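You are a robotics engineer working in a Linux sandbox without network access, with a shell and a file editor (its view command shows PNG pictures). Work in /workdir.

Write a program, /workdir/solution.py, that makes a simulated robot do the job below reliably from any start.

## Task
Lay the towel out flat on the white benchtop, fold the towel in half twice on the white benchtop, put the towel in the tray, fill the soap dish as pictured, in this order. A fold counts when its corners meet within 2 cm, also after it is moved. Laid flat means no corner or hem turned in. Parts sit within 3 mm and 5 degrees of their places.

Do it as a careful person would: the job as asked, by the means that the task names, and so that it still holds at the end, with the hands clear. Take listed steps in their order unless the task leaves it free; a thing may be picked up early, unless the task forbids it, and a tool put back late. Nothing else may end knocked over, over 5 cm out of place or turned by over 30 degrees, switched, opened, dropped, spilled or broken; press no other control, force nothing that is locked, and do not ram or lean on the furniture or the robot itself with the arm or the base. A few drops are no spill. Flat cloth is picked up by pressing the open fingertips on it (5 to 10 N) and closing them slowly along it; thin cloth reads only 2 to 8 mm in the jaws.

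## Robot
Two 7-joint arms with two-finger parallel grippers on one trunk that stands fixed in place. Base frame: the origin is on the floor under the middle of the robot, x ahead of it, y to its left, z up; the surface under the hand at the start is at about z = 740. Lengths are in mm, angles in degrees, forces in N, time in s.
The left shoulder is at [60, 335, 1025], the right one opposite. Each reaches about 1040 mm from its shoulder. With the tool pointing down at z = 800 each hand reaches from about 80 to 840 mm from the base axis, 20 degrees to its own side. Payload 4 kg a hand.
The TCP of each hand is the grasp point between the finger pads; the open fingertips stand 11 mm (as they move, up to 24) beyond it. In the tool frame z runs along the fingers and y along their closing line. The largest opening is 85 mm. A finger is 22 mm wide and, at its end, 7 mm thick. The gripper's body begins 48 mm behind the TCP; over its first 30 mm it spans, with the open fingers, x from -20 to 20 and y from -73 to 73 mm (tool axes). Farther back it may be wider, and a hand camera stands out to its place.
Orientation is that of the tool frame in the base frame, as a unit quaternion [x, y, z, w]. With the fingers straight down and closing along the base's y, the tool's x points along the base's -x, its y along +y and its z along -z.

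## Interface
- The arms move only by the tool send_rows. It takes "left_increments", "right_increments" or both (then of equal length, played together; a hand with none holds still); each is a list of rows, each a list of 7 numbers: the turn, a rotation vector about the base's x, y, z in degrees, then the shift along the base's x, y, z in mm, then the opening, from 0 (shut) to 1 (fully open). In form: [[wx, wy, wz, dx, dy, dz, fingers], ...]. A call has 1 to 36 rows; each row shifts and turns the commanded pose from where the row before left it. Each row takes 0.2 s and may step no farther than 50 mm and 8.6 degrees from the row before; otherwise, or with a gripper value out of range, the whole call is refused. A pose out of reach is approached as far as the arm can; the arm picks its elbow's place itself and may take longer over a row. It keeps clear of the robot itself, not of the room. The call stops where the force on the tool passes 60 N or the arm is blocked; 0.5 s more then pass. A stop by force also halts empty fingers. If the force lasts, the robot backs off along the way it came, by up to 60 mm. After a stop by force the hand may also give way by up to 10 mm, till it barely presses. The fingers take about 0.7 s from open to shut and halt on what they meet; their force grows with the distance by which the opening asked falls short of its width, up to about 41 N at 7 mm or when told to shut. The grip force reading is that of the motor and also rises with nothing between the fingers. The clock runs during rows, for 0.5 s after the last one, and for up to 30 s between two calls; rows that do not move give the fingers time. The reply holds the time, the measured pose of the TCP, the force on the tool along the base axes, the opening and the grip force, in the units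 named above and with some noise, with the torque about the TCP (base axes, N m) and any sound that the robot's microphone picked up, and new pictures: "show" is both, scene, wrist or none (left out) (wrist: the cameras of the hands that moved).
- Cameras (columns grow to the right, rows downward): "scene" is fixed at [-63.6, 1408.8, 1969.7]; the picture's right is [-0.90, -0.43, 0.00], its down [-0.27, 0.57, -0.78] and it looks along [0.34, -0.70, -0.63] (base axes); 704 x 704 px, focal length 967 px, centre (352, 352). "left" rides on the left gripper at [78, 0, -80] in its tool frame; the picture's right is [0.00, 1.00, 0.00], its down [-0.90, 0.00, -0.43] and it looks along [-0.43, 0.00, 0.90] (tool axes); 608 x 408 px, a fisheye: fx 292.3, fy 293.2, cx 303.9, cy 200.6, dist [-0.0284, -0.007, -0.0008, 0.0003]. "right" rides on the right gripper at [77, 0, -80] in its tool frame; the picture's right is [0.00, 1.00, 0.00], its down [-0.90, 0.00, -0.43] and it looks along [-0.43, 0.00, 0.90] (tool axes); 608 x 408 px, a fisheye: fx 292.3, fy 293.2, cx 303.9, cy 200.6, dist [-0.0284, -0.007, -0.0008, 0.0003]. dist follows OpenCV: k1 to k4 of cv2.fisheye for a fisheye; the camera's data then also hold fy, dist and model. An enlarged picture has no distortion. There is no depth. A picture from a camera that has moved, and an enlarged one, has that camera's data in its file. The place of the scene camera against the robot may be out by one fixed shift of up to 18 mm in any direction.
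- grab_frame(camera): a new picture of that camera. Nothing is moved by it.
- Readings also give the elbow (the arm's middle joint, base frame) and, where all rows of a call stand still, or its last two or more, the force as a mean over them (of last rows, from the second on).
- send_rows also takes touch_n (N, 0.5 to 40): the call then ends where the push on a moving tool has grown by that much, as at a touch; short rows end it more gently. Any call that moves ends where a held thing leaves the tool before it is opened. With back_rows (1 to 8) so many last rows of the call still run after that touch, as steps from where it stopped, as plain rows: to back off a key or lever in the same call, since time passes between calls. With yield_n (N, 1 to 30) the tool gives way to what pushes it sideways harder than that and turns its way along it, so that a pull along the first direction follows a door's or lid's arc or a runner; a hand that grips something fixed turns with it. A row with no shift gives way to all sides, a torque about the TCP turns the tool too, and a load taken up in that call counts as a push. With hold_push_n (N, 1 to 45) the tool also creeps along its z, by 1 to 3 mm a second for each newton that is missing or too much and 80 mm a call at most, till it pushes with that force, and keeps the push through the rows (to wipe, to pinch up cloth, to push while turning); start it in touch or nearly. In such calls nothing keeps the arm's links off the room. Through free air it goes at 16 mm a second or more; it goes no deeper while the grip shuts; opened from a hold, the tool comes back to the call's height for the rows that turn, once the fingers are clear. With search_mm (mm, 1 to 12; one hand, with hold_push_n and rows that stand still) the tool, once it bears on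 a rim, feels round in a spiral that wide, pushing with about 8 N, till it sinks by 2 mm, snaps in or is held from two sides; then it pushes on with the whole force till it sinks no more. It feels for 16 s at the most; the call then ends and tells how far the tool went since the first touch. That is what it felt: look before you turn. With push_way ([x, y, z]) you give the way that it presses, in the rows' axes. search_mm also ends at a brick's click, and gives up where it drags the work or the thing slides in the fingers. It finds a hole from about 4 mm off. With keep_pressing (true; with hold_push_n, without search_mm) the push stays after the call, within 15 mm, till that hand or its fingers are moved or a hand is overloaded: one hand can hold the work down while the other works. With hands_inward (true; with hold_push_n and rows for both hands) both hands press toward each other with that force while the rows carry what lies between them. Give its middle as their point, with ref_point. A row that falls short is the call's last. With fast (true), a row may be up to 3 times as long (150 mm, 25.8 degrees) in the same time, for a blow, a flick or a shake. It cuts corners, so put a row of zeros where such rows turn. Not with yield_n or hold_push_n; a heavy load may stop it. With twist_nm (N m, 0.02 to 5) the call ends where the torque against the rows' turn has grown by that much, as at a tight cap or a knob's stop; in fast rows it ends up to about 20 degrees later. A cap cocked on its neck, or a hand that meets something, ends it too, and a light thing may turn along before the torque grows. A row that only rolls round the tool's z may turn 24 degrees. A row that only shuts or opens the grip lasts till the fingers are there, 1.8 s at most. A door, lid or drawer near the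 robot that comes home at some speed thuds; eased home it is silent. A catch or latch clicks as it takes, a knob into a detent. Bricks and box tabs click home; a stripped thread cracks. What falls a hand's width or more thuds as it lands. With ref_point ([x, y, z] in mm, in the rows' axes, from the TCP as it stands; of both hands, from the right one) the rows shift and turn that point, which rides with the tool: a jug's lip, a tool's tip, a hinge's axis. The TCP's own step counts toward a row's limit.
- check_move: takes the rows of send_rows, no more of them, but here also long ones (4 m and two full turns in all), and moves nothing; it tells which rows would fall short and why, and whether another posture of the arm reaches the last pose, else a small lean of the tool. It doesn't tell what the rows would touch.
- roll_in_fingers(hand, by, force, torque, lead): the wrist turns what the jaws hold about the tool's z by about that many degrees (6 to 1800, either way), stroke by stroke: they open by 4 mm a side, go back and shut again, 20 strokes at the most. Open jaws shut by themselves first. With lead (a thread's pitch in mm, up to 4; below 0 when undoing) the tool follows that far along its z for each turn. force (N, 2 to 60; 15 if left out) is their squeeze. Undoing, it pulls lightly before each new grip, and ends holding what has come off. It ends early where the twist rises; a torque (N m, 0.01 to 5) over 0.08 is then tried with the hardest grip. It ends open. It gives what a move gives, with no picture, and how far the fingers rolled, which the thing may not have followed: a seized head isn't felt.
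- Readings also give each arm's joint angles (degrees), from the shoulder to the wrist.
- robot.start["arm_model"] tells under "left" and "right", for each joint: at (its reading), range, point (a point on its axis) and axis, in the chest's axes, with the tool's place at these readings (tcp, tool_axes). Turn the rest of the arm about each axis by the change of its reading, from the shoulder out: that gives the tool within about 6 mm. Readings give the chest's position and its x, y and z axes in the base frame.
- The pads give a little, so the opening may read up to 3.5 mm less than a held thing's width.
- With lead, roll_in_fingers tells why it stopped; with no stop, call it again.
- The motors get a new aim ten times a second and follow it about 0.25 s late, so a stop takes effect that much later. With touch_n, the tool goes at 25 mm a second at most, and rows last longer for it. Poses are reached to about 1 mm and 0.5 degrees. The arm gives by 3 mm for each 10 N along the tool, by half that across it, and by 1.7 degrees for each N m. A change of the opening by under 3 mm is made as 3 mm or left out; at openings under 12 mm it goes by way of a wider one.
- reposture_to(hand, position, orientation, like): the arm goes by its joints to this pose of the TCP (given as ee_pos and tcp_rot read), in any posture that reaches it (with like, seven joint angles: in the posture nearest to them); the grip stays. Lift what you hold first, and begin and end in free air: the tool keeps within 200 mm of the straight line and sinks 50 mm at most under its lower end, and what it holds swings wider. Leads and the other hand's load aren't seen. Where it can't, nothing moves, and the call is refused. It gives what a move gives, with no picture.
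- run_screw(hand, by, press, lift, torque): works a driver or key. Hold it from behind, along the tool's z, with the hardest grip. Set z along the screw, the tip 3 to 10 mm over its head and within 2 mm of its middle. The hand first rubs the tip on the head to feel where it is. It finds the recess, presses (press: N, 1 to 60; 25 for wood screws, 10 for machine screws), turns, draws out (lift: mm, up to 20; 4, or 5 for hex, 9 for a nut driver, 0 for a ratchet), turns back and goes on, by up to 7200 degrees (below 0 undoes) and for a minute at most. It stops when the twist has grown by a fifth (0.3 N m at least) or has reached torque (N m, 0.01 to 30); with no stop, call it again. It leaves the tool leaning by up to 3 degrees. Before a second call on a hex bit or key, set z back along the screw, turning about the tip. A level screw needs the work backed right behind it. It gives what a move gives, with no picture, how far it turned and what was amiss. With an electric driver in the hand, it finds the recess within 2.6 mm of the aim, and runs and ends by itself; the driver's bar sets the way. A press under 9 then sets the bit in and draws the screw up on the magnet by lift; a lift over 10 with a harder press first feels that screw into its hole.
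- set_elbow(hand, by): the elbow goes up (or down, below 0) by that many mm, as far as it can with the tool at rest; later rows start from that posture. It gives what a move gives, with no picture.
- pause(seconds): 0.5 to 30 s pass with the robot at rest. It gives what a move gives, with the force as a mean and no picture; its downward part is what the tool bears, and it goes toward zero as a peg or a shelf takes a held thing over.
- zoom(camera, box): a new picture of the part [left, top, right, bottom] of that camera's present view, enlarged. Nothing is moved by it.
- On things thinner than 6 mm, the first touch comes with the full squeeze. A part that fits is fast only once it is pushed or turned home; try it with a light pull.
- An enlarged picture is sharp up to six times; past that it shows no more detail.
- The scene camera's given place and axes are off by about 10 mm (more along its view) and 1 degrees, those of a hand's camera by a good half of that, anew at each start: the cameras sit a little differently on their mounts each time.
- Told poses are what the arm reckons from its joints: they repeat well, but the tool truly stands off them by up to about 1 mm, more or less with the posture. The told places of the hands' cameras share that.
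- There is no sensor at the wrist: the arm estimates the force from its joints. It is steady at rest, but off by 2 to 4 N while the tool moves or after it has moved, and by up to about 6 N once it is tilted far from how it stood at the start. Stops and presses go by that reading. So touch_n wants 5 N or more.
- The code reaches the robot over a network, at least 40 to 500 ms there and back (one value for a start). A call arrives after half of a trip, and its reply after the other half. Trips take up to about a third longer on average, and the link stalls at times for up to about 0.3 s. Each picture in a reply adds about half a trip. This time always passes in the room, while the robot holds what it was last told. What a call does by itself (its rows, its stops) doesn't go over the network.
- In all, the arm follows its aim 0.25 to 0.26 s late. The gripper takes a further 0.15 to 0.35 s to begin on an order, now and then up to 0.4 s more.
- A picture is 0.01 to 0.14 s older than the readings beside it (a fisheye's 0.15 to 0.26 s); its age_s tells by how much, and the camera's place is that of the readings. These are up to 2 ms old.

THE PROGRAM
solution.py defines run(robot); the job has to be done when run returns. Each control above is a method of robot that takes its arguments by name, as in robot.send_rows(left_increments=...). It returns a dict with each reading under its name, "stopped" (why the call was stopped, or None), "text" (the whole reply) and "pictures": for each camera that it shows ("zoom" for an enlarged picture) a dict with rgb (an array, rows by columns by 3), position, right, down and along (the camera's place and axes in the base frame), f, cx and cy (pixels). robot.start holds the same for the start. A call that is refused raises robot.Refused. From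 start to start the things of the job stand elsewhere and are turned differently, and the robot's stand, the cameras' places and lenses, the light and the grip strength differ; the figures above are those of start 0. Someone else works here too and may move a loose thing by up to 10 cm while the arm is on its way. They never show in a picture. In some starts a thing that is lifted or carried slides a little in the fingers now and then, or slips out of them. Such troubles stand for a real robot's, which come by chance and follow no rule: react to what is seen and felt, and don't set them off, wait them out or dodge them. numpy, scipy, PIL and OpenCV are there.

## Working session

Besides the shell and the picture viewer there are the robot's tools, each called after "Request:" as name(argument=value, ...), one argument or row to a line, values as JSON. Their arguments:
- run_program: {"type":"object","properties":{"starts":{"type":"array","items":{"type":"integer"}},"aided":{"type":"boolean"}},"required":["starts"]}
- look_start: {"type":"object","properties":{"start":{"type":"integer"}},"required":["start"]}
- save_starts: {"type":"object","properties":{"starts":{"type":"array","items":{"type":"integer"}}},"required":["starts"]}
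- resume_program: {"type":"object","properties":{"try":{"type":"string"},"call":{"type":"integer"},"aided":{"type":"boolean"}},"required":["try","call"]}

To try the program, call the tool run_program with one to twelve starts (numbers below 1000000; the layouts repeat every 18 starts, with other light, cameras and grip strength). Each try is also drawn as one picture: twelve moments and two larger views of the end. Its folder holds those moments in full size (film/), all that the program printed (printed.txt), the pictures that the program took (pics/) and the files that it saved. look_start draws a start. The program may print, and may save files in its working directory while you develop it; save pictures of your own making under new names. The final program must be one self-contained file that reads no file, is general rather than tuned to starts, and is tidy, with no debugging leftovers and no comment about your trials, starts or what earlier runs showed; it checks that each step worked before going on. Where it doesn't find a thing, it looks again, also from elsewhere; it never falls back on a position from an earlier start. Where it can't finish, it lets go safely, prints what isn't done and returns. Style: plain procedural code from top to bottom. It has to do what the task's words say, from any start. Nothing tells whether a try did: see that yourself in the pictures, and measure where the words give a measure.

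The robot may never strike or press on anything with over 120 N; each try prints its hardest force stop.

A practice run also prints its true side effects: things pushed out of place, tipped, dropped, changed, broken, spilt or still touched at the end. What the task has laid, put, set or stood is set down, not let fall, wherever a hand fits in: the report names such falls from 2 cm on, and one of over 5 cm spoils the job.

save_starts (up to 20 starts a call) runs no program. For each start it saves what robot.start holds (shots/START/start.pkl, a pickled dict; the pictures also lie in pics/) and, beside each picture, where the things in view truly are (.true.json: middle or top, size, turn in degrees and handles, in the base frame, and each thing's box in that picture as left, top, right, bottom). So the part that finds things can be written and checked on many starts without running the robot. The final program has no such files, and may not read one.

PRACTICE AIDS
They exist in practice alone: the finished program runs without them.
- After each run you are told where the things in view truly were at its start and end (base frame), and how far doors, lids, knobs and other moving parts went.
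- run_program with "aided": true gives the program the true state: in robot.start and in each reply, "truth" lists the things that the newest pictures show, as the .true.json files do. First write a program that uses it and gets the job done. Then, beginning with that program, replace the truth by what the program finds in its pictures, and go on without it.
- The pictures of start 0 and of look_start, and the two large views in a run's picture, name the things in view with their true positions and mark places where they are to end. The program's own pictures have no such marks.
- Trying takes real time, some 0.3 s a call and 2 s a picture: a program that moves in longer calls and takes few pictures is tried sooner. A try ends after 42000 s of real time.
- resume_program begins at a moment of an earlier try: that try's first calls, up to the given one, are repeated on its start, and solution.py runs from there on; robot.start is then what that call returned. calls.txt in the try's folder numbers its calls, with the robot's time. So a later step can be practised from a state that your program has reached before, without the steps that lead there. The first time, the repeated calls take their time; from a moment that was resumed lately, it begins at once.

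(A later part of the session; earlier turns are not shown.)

View /workdir/view/m.png

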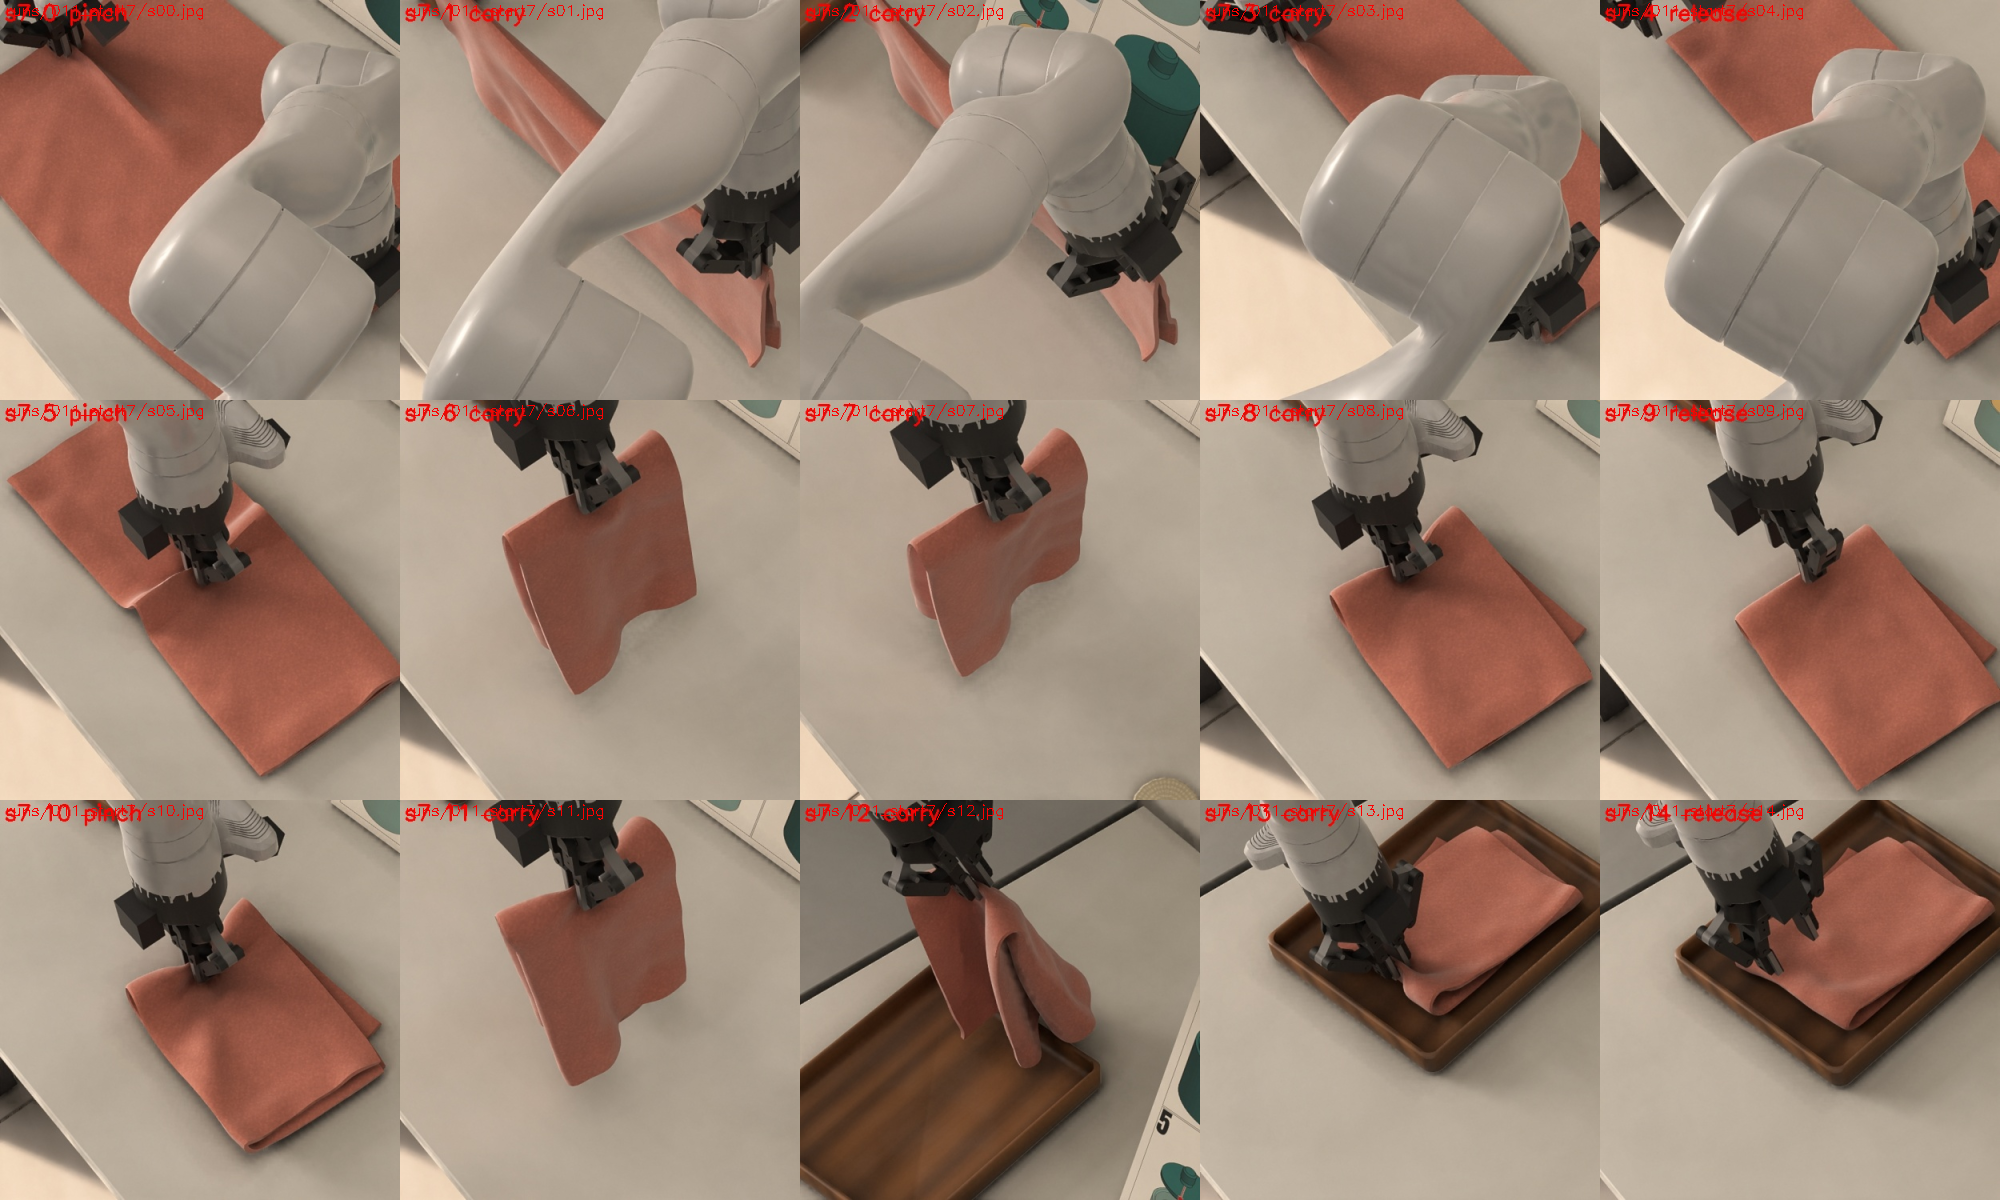

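```bash
cd /workdir; ls; ls runs; wc -l src/*.py dev/*.py; cat src/a_vision.py
```

```text
dev
pics
runs
shots
solution.py
src
start0
view
002_start0
003_start0
004_start0
005_start16
005_start4
005_start5
006_start12
006_start13
006_start16
006_start17
006_start4
006_start5
007_start0
007_start1
007_start12
007_start15
007_start16
007_start4
007_start5
007_start7
007_start8
008_start0
008_start1
008_start10
008_start11
008_start2
008_start3
008_start4
008_start5
008_start6
008_start7
008_start8
008_start9
009_start0
009_start1
009_start10
009_start11
009_start2
009_start3
009_start4
009_start5
009_start6
009_start7
009_start8
009_start9
010_start0
010_start1
010_start10
010_start11
010_start2
010_start3
010_start4
010_start5
010_start6
010_start7
010_start8
010_start9
011_start11
011_start12
011_start13
011_start14
011_start15
011_start16
011_start17
011_start4
011_start5
011_start6
011_start7
011_start9
  270 src/a_vision.py
  248 src/b_motion.py
  218 src/c_parts.py
  307 src/d_towel.py
   19 src/e_run.py
  208 dev/base.py
   14 dev/corn.py
   84 dev/dbg.py
   18 dev/e1.py
   18 dev/e2.py
   36 dev/e3.py
   32 dev/e4.py
   37 dev/e5.py
   17 dev/geo.py
   58 dev/mock.py
   19 dev/mock2.py
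   17 dev/mont.py
   12 dev/sheet.py
   10 dev/t1.py
   11 dev/t2.py
   14 dev/v1.py
   34 dev/v2.py
   17 dev/v3.py
   32 dev/v4.py
   18 dev/v5.py
   12 dev/v6.py
   21 dev/x1.py
 1801 total
"""Lay the towel flat, fold it twice, put it in the tray, then fill the soap dish.

Lengths are in mm and angles in degrees, in the base frame. A "tip" is the lowest point of
the shut fingers. All looking is done with the right hand's camera.
"""
import cv2
import numpy as np
from scipy.optimize import least_squares
from scipy.spatial.transform import Rotation

BENCH = 740.0
SHORT, LONG, DIAGONAL = 300.0, 400.0, 500.0
HANDS = ('left', 'right')
SIDE = {'left': 1, 'right': -1}
SHOULDER = {'left': np.array([60.0, 335, 1025]), 'right': np.array([60.0, -335, 1025])}
# Of each part: radius and height of the rim that it shows from above, its tint against the bench,
# the width that is gripped, how far the jaws squeeze it and how high their tips stand on it,
# how far it enters the dish's mouth before it is let go, and how high its foot sits in the dish.
PARTS = {
    'soap': dict(radius=24.0, height=16, rim=15.0, tint=(0.36, 1.05), grip=48, squeeze=4, hold=7.0, enters=7.0, seat=26),
    'grid': dict(radius=29.0, height=12, rim=12.0, tint=(0.27, 0.42), grip=58, squeeze=4, hold=5.5, enters=5.5, seat=4),
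    'loofah': dict(radius=27.2, height=10, rim=8.0, tint=(0.0, 0.16), grip=55, squeeze=5, hold=4.0, enters=4.0, seat=16),
    'dish': dict(radius=35.0, height=50, rim=50.0, tint=(-0.55, -0.05), grip=70, squeeze=5, hold=25.0),
    'lid': dict(radius=35.0, height=29, rim=8.0, tint=(-0.55, -0.05), grip=20, squeeze=6, hold=16.0, enters=5.0, seat=45),
}

# What the program knows: the robot, its last reply, the openings asked, the camera's correction.
S = {}


class Mishap(Exception):
    """A move or a grip went wrong; the step may be tried again."""


class GiveUp(Exception):
    """A step cannot be finished."""


# ---------------------------------------------------------------- geometry

def vec(*values):
    return np.array(values, float)


def length(v):
    return float(np.linalg.norm(v))


def unit(v):
    return np.asarray(v, float) / max(length(v), 1e-9)


def heading(v):
    return float(np.degrees(np.arctan2(v[1], v[0])))


def along(angle):
    return vec(np.cos(np.radians(angle)), np.sin(np.radians(angle)))


def across(v):
    return vec(-v[1], v[0])


def wrap(angle, period=360):
    return (angle + period / 2) % period - period / 2


# ---------------------------------------------------------------- pictures

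def project(picture, points, mount=None):
    """Pixels of base-frame points; mount is the camera's shift and turn in the tool frame."""
    mount = S['mount'] if mount is None else mount
    tool = picture['tool']
    axes = np.array([picture['right'], picture['down'], picture['along']], float)
    axes = Rotation.from_rotvec(tool.apply(mount[3:]), degrees=True).apply(axes)
    rays = (np.asarray(points, float) - picture['position'] - tool.apply(mount[:3])) @ axes.T
    x, y, z = np.moveaxis(rays, -1, 0)
    if 'dist' in picture:
        radius = np.hypot(x, y) + 1e-9
        theta = np.arctan2(radius, z)
        scale = theta * (1 + sum(k * theta ** (2 * i + 2) for i, k in enumerate(picture['dist']))) / radius
    else:
        scale = 1 / np.maximum(z, 1e-3)
    return np.stack([picture['cx'] + picture['f'] * scale * x,
                     picture['cy'] + picture.get('fy', picture['f']) * scale * y], -1)


def sample(picture, points):
    """Redness, yellowness (both against the bench) and brightness at a grid of points; nan if unseen."""
    pixels = project(picture, points).astype(np.float32)
    rgb = cv2.remap(picture['rgb'].astype(np.float32), pixels[..., 0], pixels[..., 1], cv2.INTER_LINEAR,
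                    borderValue=(np.nan,) * 3)
    red, green, blue = np.moveaxis(np.log(rgb + 10), -1, 0)
    return np.stack([red - green - S['white'][0], green - blue - S['white'][1], green], -1).astype(np.float32)


def plan_view(picture, low, high, height, step):
    """The picture seen from above on a level plane: rows run along x, columns along y."""
    x, y = np.meshgrid(np.arange(low[0], high[0], step), np.arange(low[1], high[1], step), indexing='ij')
    return sample(picture, np.stack([x, y, np.full_like(x, BENCH + height, float)], -1))


def slopes(view, blur):
    smooth = cv2.GaussianBlur(view, (0, 0), blur) * np.float32([1.5, 1.5, 1])
    return [np.nan_to_num(np.gradient(smooth, axis=k)) for k in (0, 1)]


def biggest_outline(mask, low, step):
    """Outline of the mask's biggest patch as base-frame points, or None."""
    mask = cv2.morphologyEx(mask.astype(np.uint8), cv2.MORPH_OPEN, np.ones((3, 3), np.uint8))
    outlines = cv2.findContours(mask, cv2.RETR_EXTERNAL, cv2.CHAIN_APPROX_NONE)[0]
    if not outlines:
        return None
    return (max(outlines, key=cv2.contourArea)[:, 0, ::-1] * step + np.asarray(low)).astype(np.float32)


def cloth_mask(view):
    return (view[..., 0] > 0.21) & (view[..., 1] < 0.36 * view[..., 0] + 0.02) & (view[..., 1] > -0.08)


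def wood_mask(view):
    return (view[..., 0] > 0.12) & (view[..., 1] > 0.36 * view[..., 0] + 0.02)


def ring_fit(view, radius, step):
    """For each place, the share of a circle round it that runs along an edge."""
    gx, gy = slopes(view, 1.0)
    power = (gx ** 2 + gy ** 2).sum(-1)
    power = 0.6 * power + 0.4 * cv2.dilate(power, np.ones((7, 7), np.uint8)) + 0.008 ** 2
    reach = int(radius / step) + 4
    x, y = np.mgrid[-reach:reach + 1, -reach:reach + 1]
    ring = np.exp(-0.5 * (np.hypot(x, y) - radius / step) ** 2)
    ring /= ring.sum()
    angle = 2 * np.arctan2(y, x)
    return (cv2.filter2D((gx ** 2 - gy ** 2).sum(-1) / power, -1, ring * np.cos(angle))
            + cv2.filter2D(2 * (gx * gy).sum(-1) / power, -1, ring * np.sin(angle)))


def disc_mean(image, radius):
    reach = int(radius)
    x, y = np.mgrid[-reach:reach + 1, -reach:reach + 1]
    disc = (np.hypot(x, y) <= radius).astype(np.float32)
    return cv2.filter2D(np.nan_to_num(image), -1, disc / disc.sum())


def spot_part(picture, name, low, high, step, lift=0.0, taken=()):
    """The likeliest place of a part within a box, and how well it fits there (up to about 1)."""
    part = PARTS[name]
    low, high = np.asarray(low) - 45, np.asarray(high) + 45
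    view = plan_view(picture, low, high, part['rim'] + lift, step)
    fit = ring_fit(view, part['radius'], step)
    if name == 'dish':
        fit = 0.55 * (fit + ring_fit(view, part['radius'] - 4.5, step))
    if name == 'lid':
        fit = 0.75 * fit + 0.35 * ring_fit(plan_view(picture, low, high, 28 + lift, step), 10, step)
    tint = disc_mean(view[..., :2], (part['radius'] - 2) / step)
    own = vec(*part['tint'])
    share = tint @ own / (own @ own)
    off = np.abs(tint @ across(unit(own)))
    weakest = 0.15 if name in ('dish', 'lid') else 0.45
    fit = fit * np.clip(share / weakest, 0, 1) * np.clip(3.2 - share, 0, 1)
    fit = fit * np.clip(2 - off / (0.05 + 0.22 * length(own)), 0, 1)
    for place in taken:
        cv2.circle(fit, tuple(int(i) for i in ((place - low) / step)[::-1]), int(40 / step), 0, -1)
    margin = int(45 / step)
    fit = fit[margin:-margin, margin:-margin]
    best = np.unravel_index(fit.argmax(), fit.shape)
    return low + (np.array(best) + margin) * step, float(fit[best])


def fit_rim(picture, name, centre, lift=0.0):
    """The middle of a part to a fraction of a mm, from its outline along 90 spokes."""
    part = PARTS[name]
    spokes = np.array([along(a) for a in range(0, 360, 4)])
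    soft = name == 'loofah'
    terms = np.c_[spokes, np.ones(90), soft * np.array([along(2 * a) for a in range(0, 360, 4)])]
    for width in (4.0, 3.0) if soft else (3.0, 1.5):
        radii = part['radius'] + np.arange(-width, width + 0.01, 0.1)
        wall_seen = spokes @ (picture['position'][:2] - centre) > part['radius']
        heights = BENCH + lift + np.where(wall_seen & (name != 'dish'), 1, part['rim'])
        points = np.zeros((len(spokes), len(radii), 3))
        points[..., :2] = centre + spokes[:, None] * radii[:, None]
        points[..., 2] = heights[:, None]
        view = cv2.GaussianBlur(sample(picture, points), (0, 0), 2.5, sigmaY=0.7)
        weights = (0, 1, 0) if name == 'soap' else (1.5, 1.5, 1)
        edges = np.nan_to_num(np.linalg.norm(np.gradient(view, axis=1) * weights, axis=-1))
        found = radii[edges.argmax(1)] - part['radius']
        fit = least_squares(lambda p: terms @ p - found, np.zeros(5), loss='cauchy', f_scale=0.25 + 0.25 * soft)
        centre = centre + fit.x[:2]
    return centre, float(np.mean(np.abs(fit.fun) < 0.6 + 0.4 * soft))


def first_line(view, start, least):
    """Going down from row start, the first row along which a straight edge crosses most of the view."""
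    slope = cv2.blur(slopes(view, 0.8)[0], (31, 1))
    crest = np.linalg.norm(slope - cv2.blur(slope, (1, 15)), axis=-1)
    share = np.clip(crest / 0.012, 0, 1).mean(1)
    hits = [row for row in range(min(start, len(share) - 1), 6, -1) if share[row] > least]
    if not hits:
        return None
    return hits[0] - 6 + int(np.linalg.norm(slope, axis=-1).mean(1)[hits[0] - 6:hits[0] + 1].argmax())


def find_tray(picture, low, high):
    """Middle of the tray and heading of its long side, or None."""
    view = cv2.blur(plan_view(picture, low, high, 24, 2.0), (3, 3))
    wood = cv2.morphologyEx(wood_mask(view).astype(np.uint8), cv2.MORPH_OPEN, np.ones((5, 5), np.uint8))
    outline = biggest_outline(cv2.morphologyEx(wood, cv2.MORPH_CLOSE, np.ones((9, 9), np.uint8)), low, 2.0)
    if outline is None:
        return None
    centre, size, angle = cv2.minAreaRect(outline)
    if not (205 < min(size) < 255 and 255 < max(size) < 305):
        return None
    return vec(*centre), wrap(angle + (90 if size[1] > size[0] else 0), 180)


def fit_mount(sights, guess):
    """The camera's shift and turn on the hand that make all sights of the soap agree."""
    def misses(p):
        soap = vec(p[6], p[7], BENCH + 8)
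        errors = [(project(picture, soap, p[:6]) - pixel) * length(soap - picture['position']) / picture['f'] / 0.3
                  for picture, pixel in sights]
        return np.r_[np.ravel(errors), p[:3] / 5, p[3:6] / 0.5]
    fit = least_squares(misses, np.r_[np.zeros(6), guess])
    return fit.x[:6], 0.3 * float(np.abs(fit.fun[:-6]).max())


def fit_leg(points):
    """A straight line through points that run away from a corner: its middle, way and worst miss."""
    middle = points.mean(0)
    way = np.linalg.svd(points - middle)[2][0]
    way = way * np.sign(way @ (points[-1] - points[0]))
    return middle, way, float(np.abs((points - middle) @ across(way)).max())


def find_corners(outline, creases, low):
    """Tips of the outline. 'sure' tells how much each looks like a bare corner of the towel."""
    steps = np.r_[0, np.cumsum(np.linalg.norm(np.diff(outline, axis=0), axis=1))]
    line = np.stack([np.interp(np.arange(steps[-1]), steps, outline[:, k]) for k in (0, 1)], -1)
    line = sum(np.roll(line, k, 0) for k in range(-2, 3)) / 5
    back, ahead = np.roll(line, 18, 0) - line, np.roll(line, -18, 0) - line
    angles = np.abs(wrap(np.degrees(np.arctan2(*back.T[::-1]) - np.arctan2(*ahead.T[::-1]))))
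    corners = []
    for i in np.flatnonzero(angles < 130):
        if angles[i] > angles.take(range(i - 20, i + 21), mode='wrap').min():
            continue
        if cv2.pointPolygonTest(outline, tuple(map(float, line[i] + (back[i] + ahead[i]) / 2)), False) < 0:
            continue
        legs = [fit_leg(line.take(i + sign * np.arange(7, 42), 0, mode='wrap')) for sign in (1, -1)]
        (p, u, miss_u), (q, v, miss_v) = legs
        angle = np.degrees(np.arccos(np.clip(u @ v, -1, 1)))
        point = p + u * ((q - p) @ across(v)) / (u @ across(v)) if 50 < angle < 130 else line[i]
        wedge = np.array([line[i] + a * u + b * v for a in range(7, 48, 2) for b in range(7, 48, 2) if min(a, b) < 36])
        cells = np.clip((wedge - low).astype(int), 0, np.array(creases.shape) - 1)
        flaws = vec((angle - 90) / 16, max(miss_u, miss_v) / 3.5, length(point - line[i]) / 8,
                    np.percentile(creases[cells[:, 0], cells[:, 1]], 97) / 0.07)
        corners.append(dict(point=point if length(point - line[i]) < 6 else line[i], legs=(u, v),
                            inward=unit(u + v), sure=float(np.exp(-flaws @ flaws)),
                            square=abs(angle - 90) < 24 and length(point - line[i]) < 7))
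    return corners


def fit_rectangle(outline):
    """The outline's bounding rectangle: middle, way of its long side, size, and its widest gap to the cloth."""
    box = cv2.boxPoints(cv2.minAreaRect(outline)).astype(float)
    sides = sorted((box[1] - box[0], box[2] - box[1]), key=length)
    rim = [box[k] + (box[k - 1] - box[k]) * t for k in range(4) for t in np.arange(0, 1, 0.05)]
    gap = max(-cv2.pointPolygonTest(outline, tuple(map(float, p)), True) for p in rim)
    return dict(middle=box.mean(0), way=unit(sides[1]), size=vec(length(sides[0]), length(sides[1])), gap=gap)
```

```bash
cd /workdir; cat src/b_motion.py
```

```text
# ---------------------------------------------------------------- moving

def pose(hand):
    return vec(*S['reply'][hand + '_ee_pos']), Rotation.from_quat(S['reply'][hand + '_tcp_rot'])


def width_of(hand):
    return S['reply'][hand + '_width']


def finger_reach(width):
    """How far the fingertips stand beyond the TCP at this opening."""
    return np.sqrt(57.15 ** 2 - (width / 2 - 5.2) ** 2) - 32.5


def tip_of(hand):
    """Place of the fingertips, with their height over the bench."""
    position, turn = pose(hand)
    return position + turn.apply([0, 0, finger_reach(width_of(hand))]) - [0, 0, BENCH]


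def middle_yaw(hand, place):
    """The yaw in the middle of the last joint's range. The fingers close along yaw + 90."""
    return heading(np.asarray(place)[:2] - SHOULDER[hand][:2]) - 10 * SIDE[hand] + 180


def yaw_of(hand):
    position, turn = pose(hand)
    middle = middle_yaw(hand, position)
    return middle + wrap(heading(turn.apply([0, 1, 0])) - 90 - middle)


def yaw_to_close(hand, place, way, later_turn=0.0):
    """Of the two yaws that close the fingers along a way, the one that leaves room for a later turn."""
    middle = middle_yaw(hand, place) - later_turn / 2
    return middle + wrap(heading(way) - 90 - middle, 180)


def within_reach(hand, position, fingers):
    """Whether the arm, elbow up, reaches this TCP position with the fingers pointing this way."""
    arm = position - 310 * fingers - SHOULDER[hand]
    if length(arm) > 703:
        return False
    bend = np.arccos(np.clip((length(arm) ** 2 + 314 ** 2 - 420 ** 2) / (2 * 314 * length(arm)), -1, 1))
    rise = np.arcsin(unit(arm)[2]) - bend
    return vec(*(unit(arm[:2]) * np.cos(rise)), np.sin(rise)) @ fingers > np.cos(np.radians(111))


def hand_pose(hand, tip, yaw, lean=(0.0, 0.0), width=0.0, level=False):
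    """TCP pose that puts the lowest fingertip at tip, with the wrist leaning the way of lean by its length.

    The wrist leans further toward the shoulder where the arm would not reach.
    With level, it leans only so that both fingertips stay equally high.
    """
    tip = vec(*tip) + [0, 0, BENCH]
    middle = middle_yaw(hand, tip)
    yaw = np.clip(yaw, middle - 145, middle + 145)
    homeward = unit((SHOULDER[hand] - tip)[:2])
    for extra in range(76):
        tilt = homeward * extra + lean
        if level:
            tilt = along(yaw) * (tilt @ along(yaw))
        turn = (Rotation.from_rotvec([-tilt[1], tilt[0], 0], degrees=True)
                * Rotation.from_euler('yz', [180, yaw], degrees=True))
        axes = turn.as_matrix()
        position = tip - axes[:, 2] * finger_reach(width) + [0, 0, 11 * abs(axes[2, 0]) + 7 * abs(axes[2, 1])]
        if within_reach(hand, position, axes[:, 2]):
            break
    return position, turn


def lean_at(hand, place, other=None):
    """Leans that keep the hand off what stands at the back of the bench, and off the other hand."""
    back = np.interp(place[0] - S['edge'], (210, 300), (0, 20))
    aside = 0 if other is None else np.interp(abs(other[1] - place[1]), (60, 260), (27, 0))
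    return vec(-back, SIDE[hand] * aside)


def move(paths, step=45.0, rows=1, rest=0, **options):
    """Drive each hand through its list of (position, turn, opening); None keeps what was."""
    now = {hand: (*pose(hand), S['asked'][hand]) for hand in paths}
    plan = {hand: [] for hand in paths}
    for goals in zip(*paths.values()):
        legs = {}
        for hand, goal in zip(paths, goals):
            old = now[hand]
            new = now[hand] = tuple(o if g is None else g for g, o in zip(goal, old))
            legs[hand] = ((new[1] * old[1].inv()).as_rotvec(degrees=True), new[0] - old[0], old[2], new[2])
        count = max(rows, *(int(np.ceil(max(length(w) / 8.3, length(d) / step))) for w, d, _, _ in legs.values()))
        for hand, (w, d, first, last) in legs.items():
            plan[hand] += [[*w / count, *d / count, (first + (last - first) * (i + 1) / count) / 85]
                           for i in range(count)]
    for hand in paths:
        S['asked'][hand] = now[hand][2]
        plan[hand] = np.array(plan[hand] + [[0] * 6 + [now[hand][2] / 85]] * rest, float).tolist()
    for first in range(0, len(plan[hand]), 36):
        S['reply'] = S['robot'].send_rows(**{h + '_increments': plan[h][first:first + 36] for h in paths}, **options)
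        if S['reply']['stopped']:
            break
    if options:
        return bool(S['reply']['stopped'])
    for hand in paths:
        if length(pose(hand)[0] - now[hand][0]) > 12:
            raise Mishap(f"the {hand} hand did not get there: {S['reply']['stopped'] or 'out of reach'}")
    return False


def shift(hands, by, **options):
    return move({hand: [(pose(hand)[0] + by, None, None)] for hand in hands}, **options)


def grip(hands, width, **options):
    return move({hand: [(None, None, width)] for hand in hands}, **options)


def travel(goals, clear=110.0):
    """Take hands over everything on the bench to their goals (tip, yaw, lean, width, level)."""
    paths = {}
    for hand, (tip, yaw, lean, width, level) in goals.items():
        start, first_yaw = tip_of(hand), yaw_of(hand)
        up = vec(*start[:2], max(start[2], clear))
        over = vec(*tip[:2], max(tip[2], clear))
        halfway = (up + over) / 2
        paths[hand] = [(pose(hand)[0] + up - start, None, None),
                       (*hand_pose(hand, halfway, (first_yaw + yaw) / 2, lean_at(hand, halfway)), width),
                       (*hand_pose(hand, over, yaw, lean, width, level), width),
                       (*hand_pose(hand, tip, yaw, lean, width, level), width)]
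    move(paths)


def parked(hand):
    return vec(330, 580 * SIDE[hand], 340), 180, vec(0, 0), 85, False


def posture_for(hand, position, turn):
    """Joint angles for a pose with the elbow up and the last joint near the middle of its range."""
    model = S['robot'].start['arm_model'][hand]
    bearing = heading(position - SHOULDER[hand])
    joints = vec(-SIDE[hand] * bearing, 40, -20, 70, 10, 70, SIDE[hand] * bearing)
    for _ in range(60):
        spin, offset, axes, points = np.eye(3), vec(*S['robot'].start['chest position']), [], []
        for axis, point, angle in zip(model['axis'], model['point'], joints - model['at']):
            axes.append(spin @ axis)
            points.append(spin @ point + offset)
            own = Rotation.from_rotvec(unit(axis) * angle, degrees=True).as_matrix()
            spin, offset = spin @ own, offset + spin @ (point - own @ point)
        tcp = spin @ model['tcp'] + offset
        twist = turn * Rotation.from_matrix(spin @ np.array(model['tool_axes']).T).inv()
        jacobian = np.array([np.r_[np.cross(a, tcp - p), 300 * a] for a, p in zip(axes, points)]).T
        jacobian[:, 2] = 0
        change = np.degrees(np.linalg.solve(jacobian.T @ jacobian + 100 * np.eye(7),
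                                            jacobian.T @ np.r_[position - tcp, 300 * twist.as_rotvec()]))
        joints += change / max(1, np.abs(change).max() / 15)
    return joints


def take_posture(hand, goal):
    position, turn = hand_pose(hand, *goal)
    S['reply'] = S['robot'].reposture_to(hand=hand, position=position.tolist(), orientation=turn.as_quat().tolist(),
                                         like=posture_for(hand, position, turn).tolist())


# ---------------------------------------------------------------- looking

def photo(box=None):
    """A picture from the right hand: the whole view, or a box of it enlarged."""
    if box is None:
        picture = S['robot'].grab_frame(camera='right')['pictures']['right']
    else:
        picture = S['robot'].zoom(camera='right', box=[int(v) for v in box])['pictures']['zoom']
    return dict(picture, position=vec(*picture['position']), tool=pose('right')[1])


def close_up(whole, place, height, radius):
    """An enlarged picture of what lies round a place."""
    point = vec(*place, BENCH + height)
    half = int(np.clip(radius * whole['f'] / length(point - whole['position']), 36, 150))
    middle = np.clip(project(whole, point), half, np.array(whole['rgb'].shape[1::-1]) - half).astype(int)
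    return photo(np.r_[middle - half, middle + half])


def look_down(place, height):
    """Hold the camera high over a place; gives the whole view and its middle enlarged."""
    travel({'right': (vec(place[0] - 50, place[1], height), 180, vec(-13, 0), 85, False)})
    return photo(), photo([152, 0, 456, 304])


def survey():
    """Find the bench's front and right edges, the towel and the tray."""
    for x, y in ((490, -80), (430, -40), (540, -130)):
        travel({'right': (vec(x, y, 480), 180, vec(-18, 0), 85, False)})
        picture, low = photo(), vec(150, -700)
        S['white'] = vec(0, 0)
        S['white'] = np.nanmedian(plan_view(picture, (450, -400), (750, 400), 0, 4.0)[..., :2], axis=(0, 1))
        view = plan_view(picture, low, (950, 700), 0, 2.0)
        towel = biggest_outline(cloth_mask(view), low, 2.0)
        if towel is None:
            continue
        row, column = ((towel.min(0) - low) / 2).astype(int)
        front = first_line(view[:, 150:550], row, 0.72)
        right = front and first_line(view[front + 10:front + 160].swapaxes(0, 1).copy(), column - 80, 0.95)
        tray = right and find_tray(picture, (low[0] + 2 * front, towel[:, 1].mean()), (1000, 700))
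        if tray:
            S['edge'], S['right end'] = low + (2 * front, 2 * right)
            S['tray'], S['towel'] = tray, towel
            return picture
    raise GiveUp('the bench, the towel and the tray were not all found')


def find_parts():
    """Where the soap dish's loose parts lie, seen from high up."""
    low, high = vec(S['edge'] + 20, S['right end'] + 20), vec(S['edge'] + 520, S['right end'] + 640)
    missing = [name for name in PARTS if name not in S['fitted']]
    taken = []
    for dx, dy in ((200, 250), (150, 150), (260, 380)):
        picture = look_down((S['edge'] + dx, S['right end'] + dy), 400)[1]
        for name in list(missing):
            place, fit = spot_part(picture, name, low, high, 1.0, taken=taken)
            if fit > 0.45:
                S['parts'][name] = place
                taken.append(place)
                missing.remove(name)
        if not missing:
            return
    raise GiveUp('not found: ' + ', '.join(missing))


def calibrate():
    """Work out how the right camera sits on its hand, by looking at the soap from five sides."""
    for _ in range(3):
        soap, pictures = S['parts']['soap'], []
        x = min(soap[0] - 50, S['edge'] + 150)
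        for tip, yaw, lean in (((x, soap[1] + 230, 340), 180, -13), ((x, soap[1] - 200, 340), 180, -13),
                               ((*soap, 120), 270, 0), ((*soap, 120), 180, 0), ((*soap, 120), 90, 0)):
            travel({'right': (vec(*tip), yaw, vec(lean, 0), 85, False)})
            pictures.append(close_up(photo(), soap, 8, 70))
        for _ in range(2):
            places = [spot_part(picture, 'soap', soap - 30, soap + 30, 0.7)[0] for picture in pictures]
            sights = [(picture, project(picture, vec(*fit_rim(picture, 'soap', place)[0], BENCH + 8)))
                      for picture, place in zip(pictures, places)]
            S['mount'], miss = fit_mount(sights, soap)
        if miss < 0.8:
            return
        S['mount'] = np.zeros(6)
        find_parts()
    raise GiveUp('the camera could not be calibrated')
```

```bash
cd /workdir; cat src/c_parts.py
```

```text
# ---------------------------------------------------------------- the soap dish's parts

def tray_outline():
    middle, bearing = S['tray']
    u = along(bearing)
    return np.float32([middle + 138 * a * u + 113 * b * across(u) for a, b in ((1, 1), (1, -1), (-1, -1), (-1, 1))])


def room_at(place, without):
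    """Distance from a place to the nearest other part, or to the towel."""
    gaps = [length(place - other) - PARTS[name]['radius'] for name, other in S['parts'].items() if name != without]
    return min(gaps + [-cv2.pointPolygonTest(S['towel'], tuple(map(float, place)), True)])


def best_yaw(name, places):
    """The yaw that leaves the fingers and the camera most room at all these places."""
    def merit(yaw):
        out = PARTS[name]['grip'] / 2 + 14
        room = min(room_at(place + sign * out * along(yaw + 90), name) for place in places for sign in (1, -1))
        camera = max(place[0] - 100 * along(yaw)[0] for place in places) - S['edge']
        tilt = max(length(hand_pose('right', (*place, 60), yaw, level=True)[1].apply([0, 0, 57])[:2])
                   for place in places)
        return min(room, 28) - 0.2 * max(0, camera - 380) - tilt - abs(yaw - 180) / 100
    return max(range(75, 286, 15), key=merit)


def hover_camera(place, yaw, height, width):
    """Hold the right camera straight over a place and take the whole view."""
    travel({'right': (vec(*(place + 78 * along(yaw)), height), yaw, vec(0, 0), width, False)}, clear=95)
    return photo()


def measure(whole, name, guess, lift=0.0, within=35):
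    """The exact middle of a part that should lie near guess, or None."""
    picture = close_up(whole, guess, PARTS[name]['rim'] + lift, 80)
    place, fit = spot_part(picture, name, guess - within, guess + within, 0.7, lift)
    if fit < (0.15 if name == 'loofah' else 0.3):
        return None
    place, share = fit_rim(picture, name, place, lift)
    return place if share > 0.5 else None


def pick_part(name, goal):
    """Grip a part by its top. Gives the yaw, and how far the middle of the part's foot is from the TCP."""
    part = PARTS[name]
    yaw = best_yaw(name, [S['parts'][name], goal])
    wide = min(part['grip'] + 16, 85)
    place = measure(hover_camera(S['parts'][name], yaw, 110, wide), name, S['parts'][name])
    if place is None:
        raise Mishap(f'the {name} is not where it was')
    S['parts'][name] = place
    turn = hand_pose('right', (*place, 100), yaw, level=True)[1]
    fingers = turn.apply([0, 0, finger_reach(part['grip'])])
    position = vec(*place, BENCH + part['hold']) - fingers
    move({'right': [(position + [0, 0, 95], turn, wide), (position + [0, 0, 56 - part['hold']], turn, wide)]})
    if move({'right': [(position, turn, wide)]}, step=5, touch_n=10):
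        raise Mishap(f'the fingers met something beside the {name}')
    grip(['right'], part['grip'] - part['squeeze'], rows=3, rest=3)
    S['held'] = name
    check_part()
    return yaw, vec(*place, BENCH) - pose('right')[0]


def check_part():
    """A hard part keeps the jaws wider than asked for as long as it is between them."""
    name = S['held']
    empty = name != 'loofah' and width_of('right') < S['asked']['right'] + 1.5
    if empty or 'left the tool' in str(S['reply']['stopped']):
        S['held'] = None
        raise Mishap(f'the {name} is not in the fingers')


def clearance(name, start, goal):
    """How high a part must be lifted to pass what lies between two places."""
    path = np.linspace(start, goal, 40)
    heights = [PARTS[other]['height'] + 12 for other, place in S['parts'].items() if other != name
               and np.linalg.norm(path - place, axis=1).min() < PARTS[name]['radius'] + PARTS[other]['radius'] + 16]
    on_towel = max(cv2.pointPolygonTest(S['towel'], tuple(map(float, p)), True) for p in path[8:]) > -45
    return max(heights + [85 if on_towel else 10])


def carry_part(offset, goal, lift):
    """Take the held part's foot over a place, at this height above the bench."""
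    here = pose('right')[0]
    there = vec(*goal, BENCH + lift) - offset
    try:
        move({'right': [(vec(*here[:2], max(here[2], there[2])), None, None),
                        (vec(*there[:2], max(here[2], there[2])), None, None), (there, None, None)]}, step=25)
    finally:
        check_part()


def offset_in_hand(name, offset):
    """Where the held part really sits in the fingers; it may have slid or been lost."""
    foot = pose('right')[0] + offset
    place = measure(photo(), name, foot[:2], foot[2] - BENCH, 12)
    if place is None:
        raise Mishap(f'the {name} is not seen in the fingers')
    return vec(*place, foot[2]) - pose('right')[0]


def let_go_of_part():
    """Open and rise; a part that is still held is first set down where there is room."""
    name, S['held'] = S['held'], None
    if name and tip_of('right')[2] > PARTS[name]['hold'] + 3:
        place = free_place(name, S['right end'] + 450, tip_of('right')[:2])
        here = tip_of('right')
        move({'right': [(pose('right')[0] + vec(*(spot - here[:2]), height - here[2]), None, None)
                        for spot, height in ((here[:2], 100), (place, 100), (place, PARTS[name]['hold'] + 20))]})
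        shift(['right'], vec(0, 0, -20), step=4, touch_n=8)
        S['parts'][name] = place
    grip(['right'], min(85, width_of('right') + 14), rows=2, rest=2)
    shift(['right'], vec(0, 0, max(0, 100 - tip_of('right')[2])), step=30)


def move_part(name, goal):
    offset = pick_part(name, goal)[1]
    lift = clearance(name, S['parts'][name], goal)
    carry_part(offset, goal, lift)
    if shift(['right'], vec(0, 0, -lift), step=5, touch_n=8) and pose('right')[0][2] + offset[2] > BENCH + 9:
        check_part()
        raise Mishap(f'something lies where the {name} was to go')
    S['held'], S['parts'][name] = None, goal
    let_go_of_part()


def free_place(name, leftmost, near):
    """A roomy place on the bench for a part, no further left than leftmost."""
    places = [vec(x, y) for x in np.arange(S['edge'] + 45, S['edge'] + 311, 8)
              for y in np.arange(S['right end'] + 42, max(leftmost, S['right end'] + 43), 8)
              if length((x, y) - SHOULDER['right'][:2]) < 675
              and (name == 'dish' or length((x, y) - S['dish home']) > 60)]
    places = sorted(places, key=lambda p: min(room_at(p, name), 65) - 0.01 * length(p - near) - 0.03 * p[1])
    return max(places[::-1][:200], key=lambda p: min(room_at(p, name), 65) - 0.1 * clearance(name, near, p))


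def put_dish_back():
    home = S['dish home']
    for _ in range(5):
        find_parts()
        goal = max((home + r * along(a) for r in (0, 15, 30) for a in range(0, 360, 30)),
                   key=lambda p: min(room_at(p, 'dish'), 55))
        if length(S['parts']['dish'] - home) < 40 or room_at(goal, 'dish') < 42:
            return
        try:
            move_part('dish', goal)
        except Mishap:
            let_go_of_part()


def make_room():
    """Move parts that lie where the towel is to be spread to the right end of the bench."""
    for _ in range(12):
        limits = {name: S['left end'] - (590 if name == 'dish' else 555) for name in PARTS}
        inside = [name for name, place in S['parts'].items()
                  if place[1] > limits[name] + 8 and place[0] < S['edge'] + 410]
        if not inside:
            return
        name = 'dish' if 'dish' in inside else min(inside, key=lambda n: S['parts'][n][1])
        try:
            move_part(name, free_place(name, limits[name], S['parts'][name]))
            if len(inside) == 1:
                find_parts()
        except Mishap:
            let_go_of_part()
            find_parts()
    raise GiveUp('no room could be made for the towel')


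def insert_part(name):
    """Carry a part to the dish, lower it into the mouth and let go."""
    part, dish = PARTS[name], S['parts']['dish']
    yaw, offset = pick_part(name, dish)
    rim = BENCH + PARTS['dish']['rim']
    carry_part(offset, dish + 78 * along(yaw), rim + 30 - BENCH)
    dish = measure(photo(), 'dish', dish)
    if dish is None:
        raise Mishap('the dish is not where it was')
    S['parts']['dish'] = dish
    offset = offset_in_hand(name, offset)
    position = vec(*dish, rim) - offset
    move({'right': [(position + [0, 0, 25], None, None), (position + [0, 0, 5], None, None)]}, step=25)
    move({'right': [(position + [0, 0, 3], None, None)]})
    shift(['right'], vec(0, 0, -part['enters'] - 6), step=2, touch_n=7)
    entered = position[2] - pose('right')[0][2]
    if not part['enters'] - 2.5 < entered < part['enters'] + 2.5:
        raise Mishap(f'the {name} did not go into the dish')
    if name == 'lid':
        shift(['right'], vec(0, 0, 0), rows=5, hold_push_n=12)
    else:
        shift(['right'], vec(0, 0, 1.5))
    S['held'] = None
    let_go_of_part()
    return yaw


def sits_in_dish(name, yaw):
    dish = S['parts']['dish']
    place = measure(hover_camera(dish, yaw, 130, 85), name, dish, PARTS[name]['seat'], 12)
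    return place is not None and length(place - dish) < 3


def fill_dish():
    for name in ('grid', 'loofah', 'soap', 'lid'):
        for _ in range(6):
            try:
                if sits_in_dish(name, insert_part(name)):
                    break
                raise Mishap(f'the {name} is not seen in the dish')
            except Mishap:
                let_go_of_part()
                find_parts()
        else:
            raise GiveUp(f'the {name} could not be put in')
        S['fitted'].append(name)
        del S['parts'][name]
```

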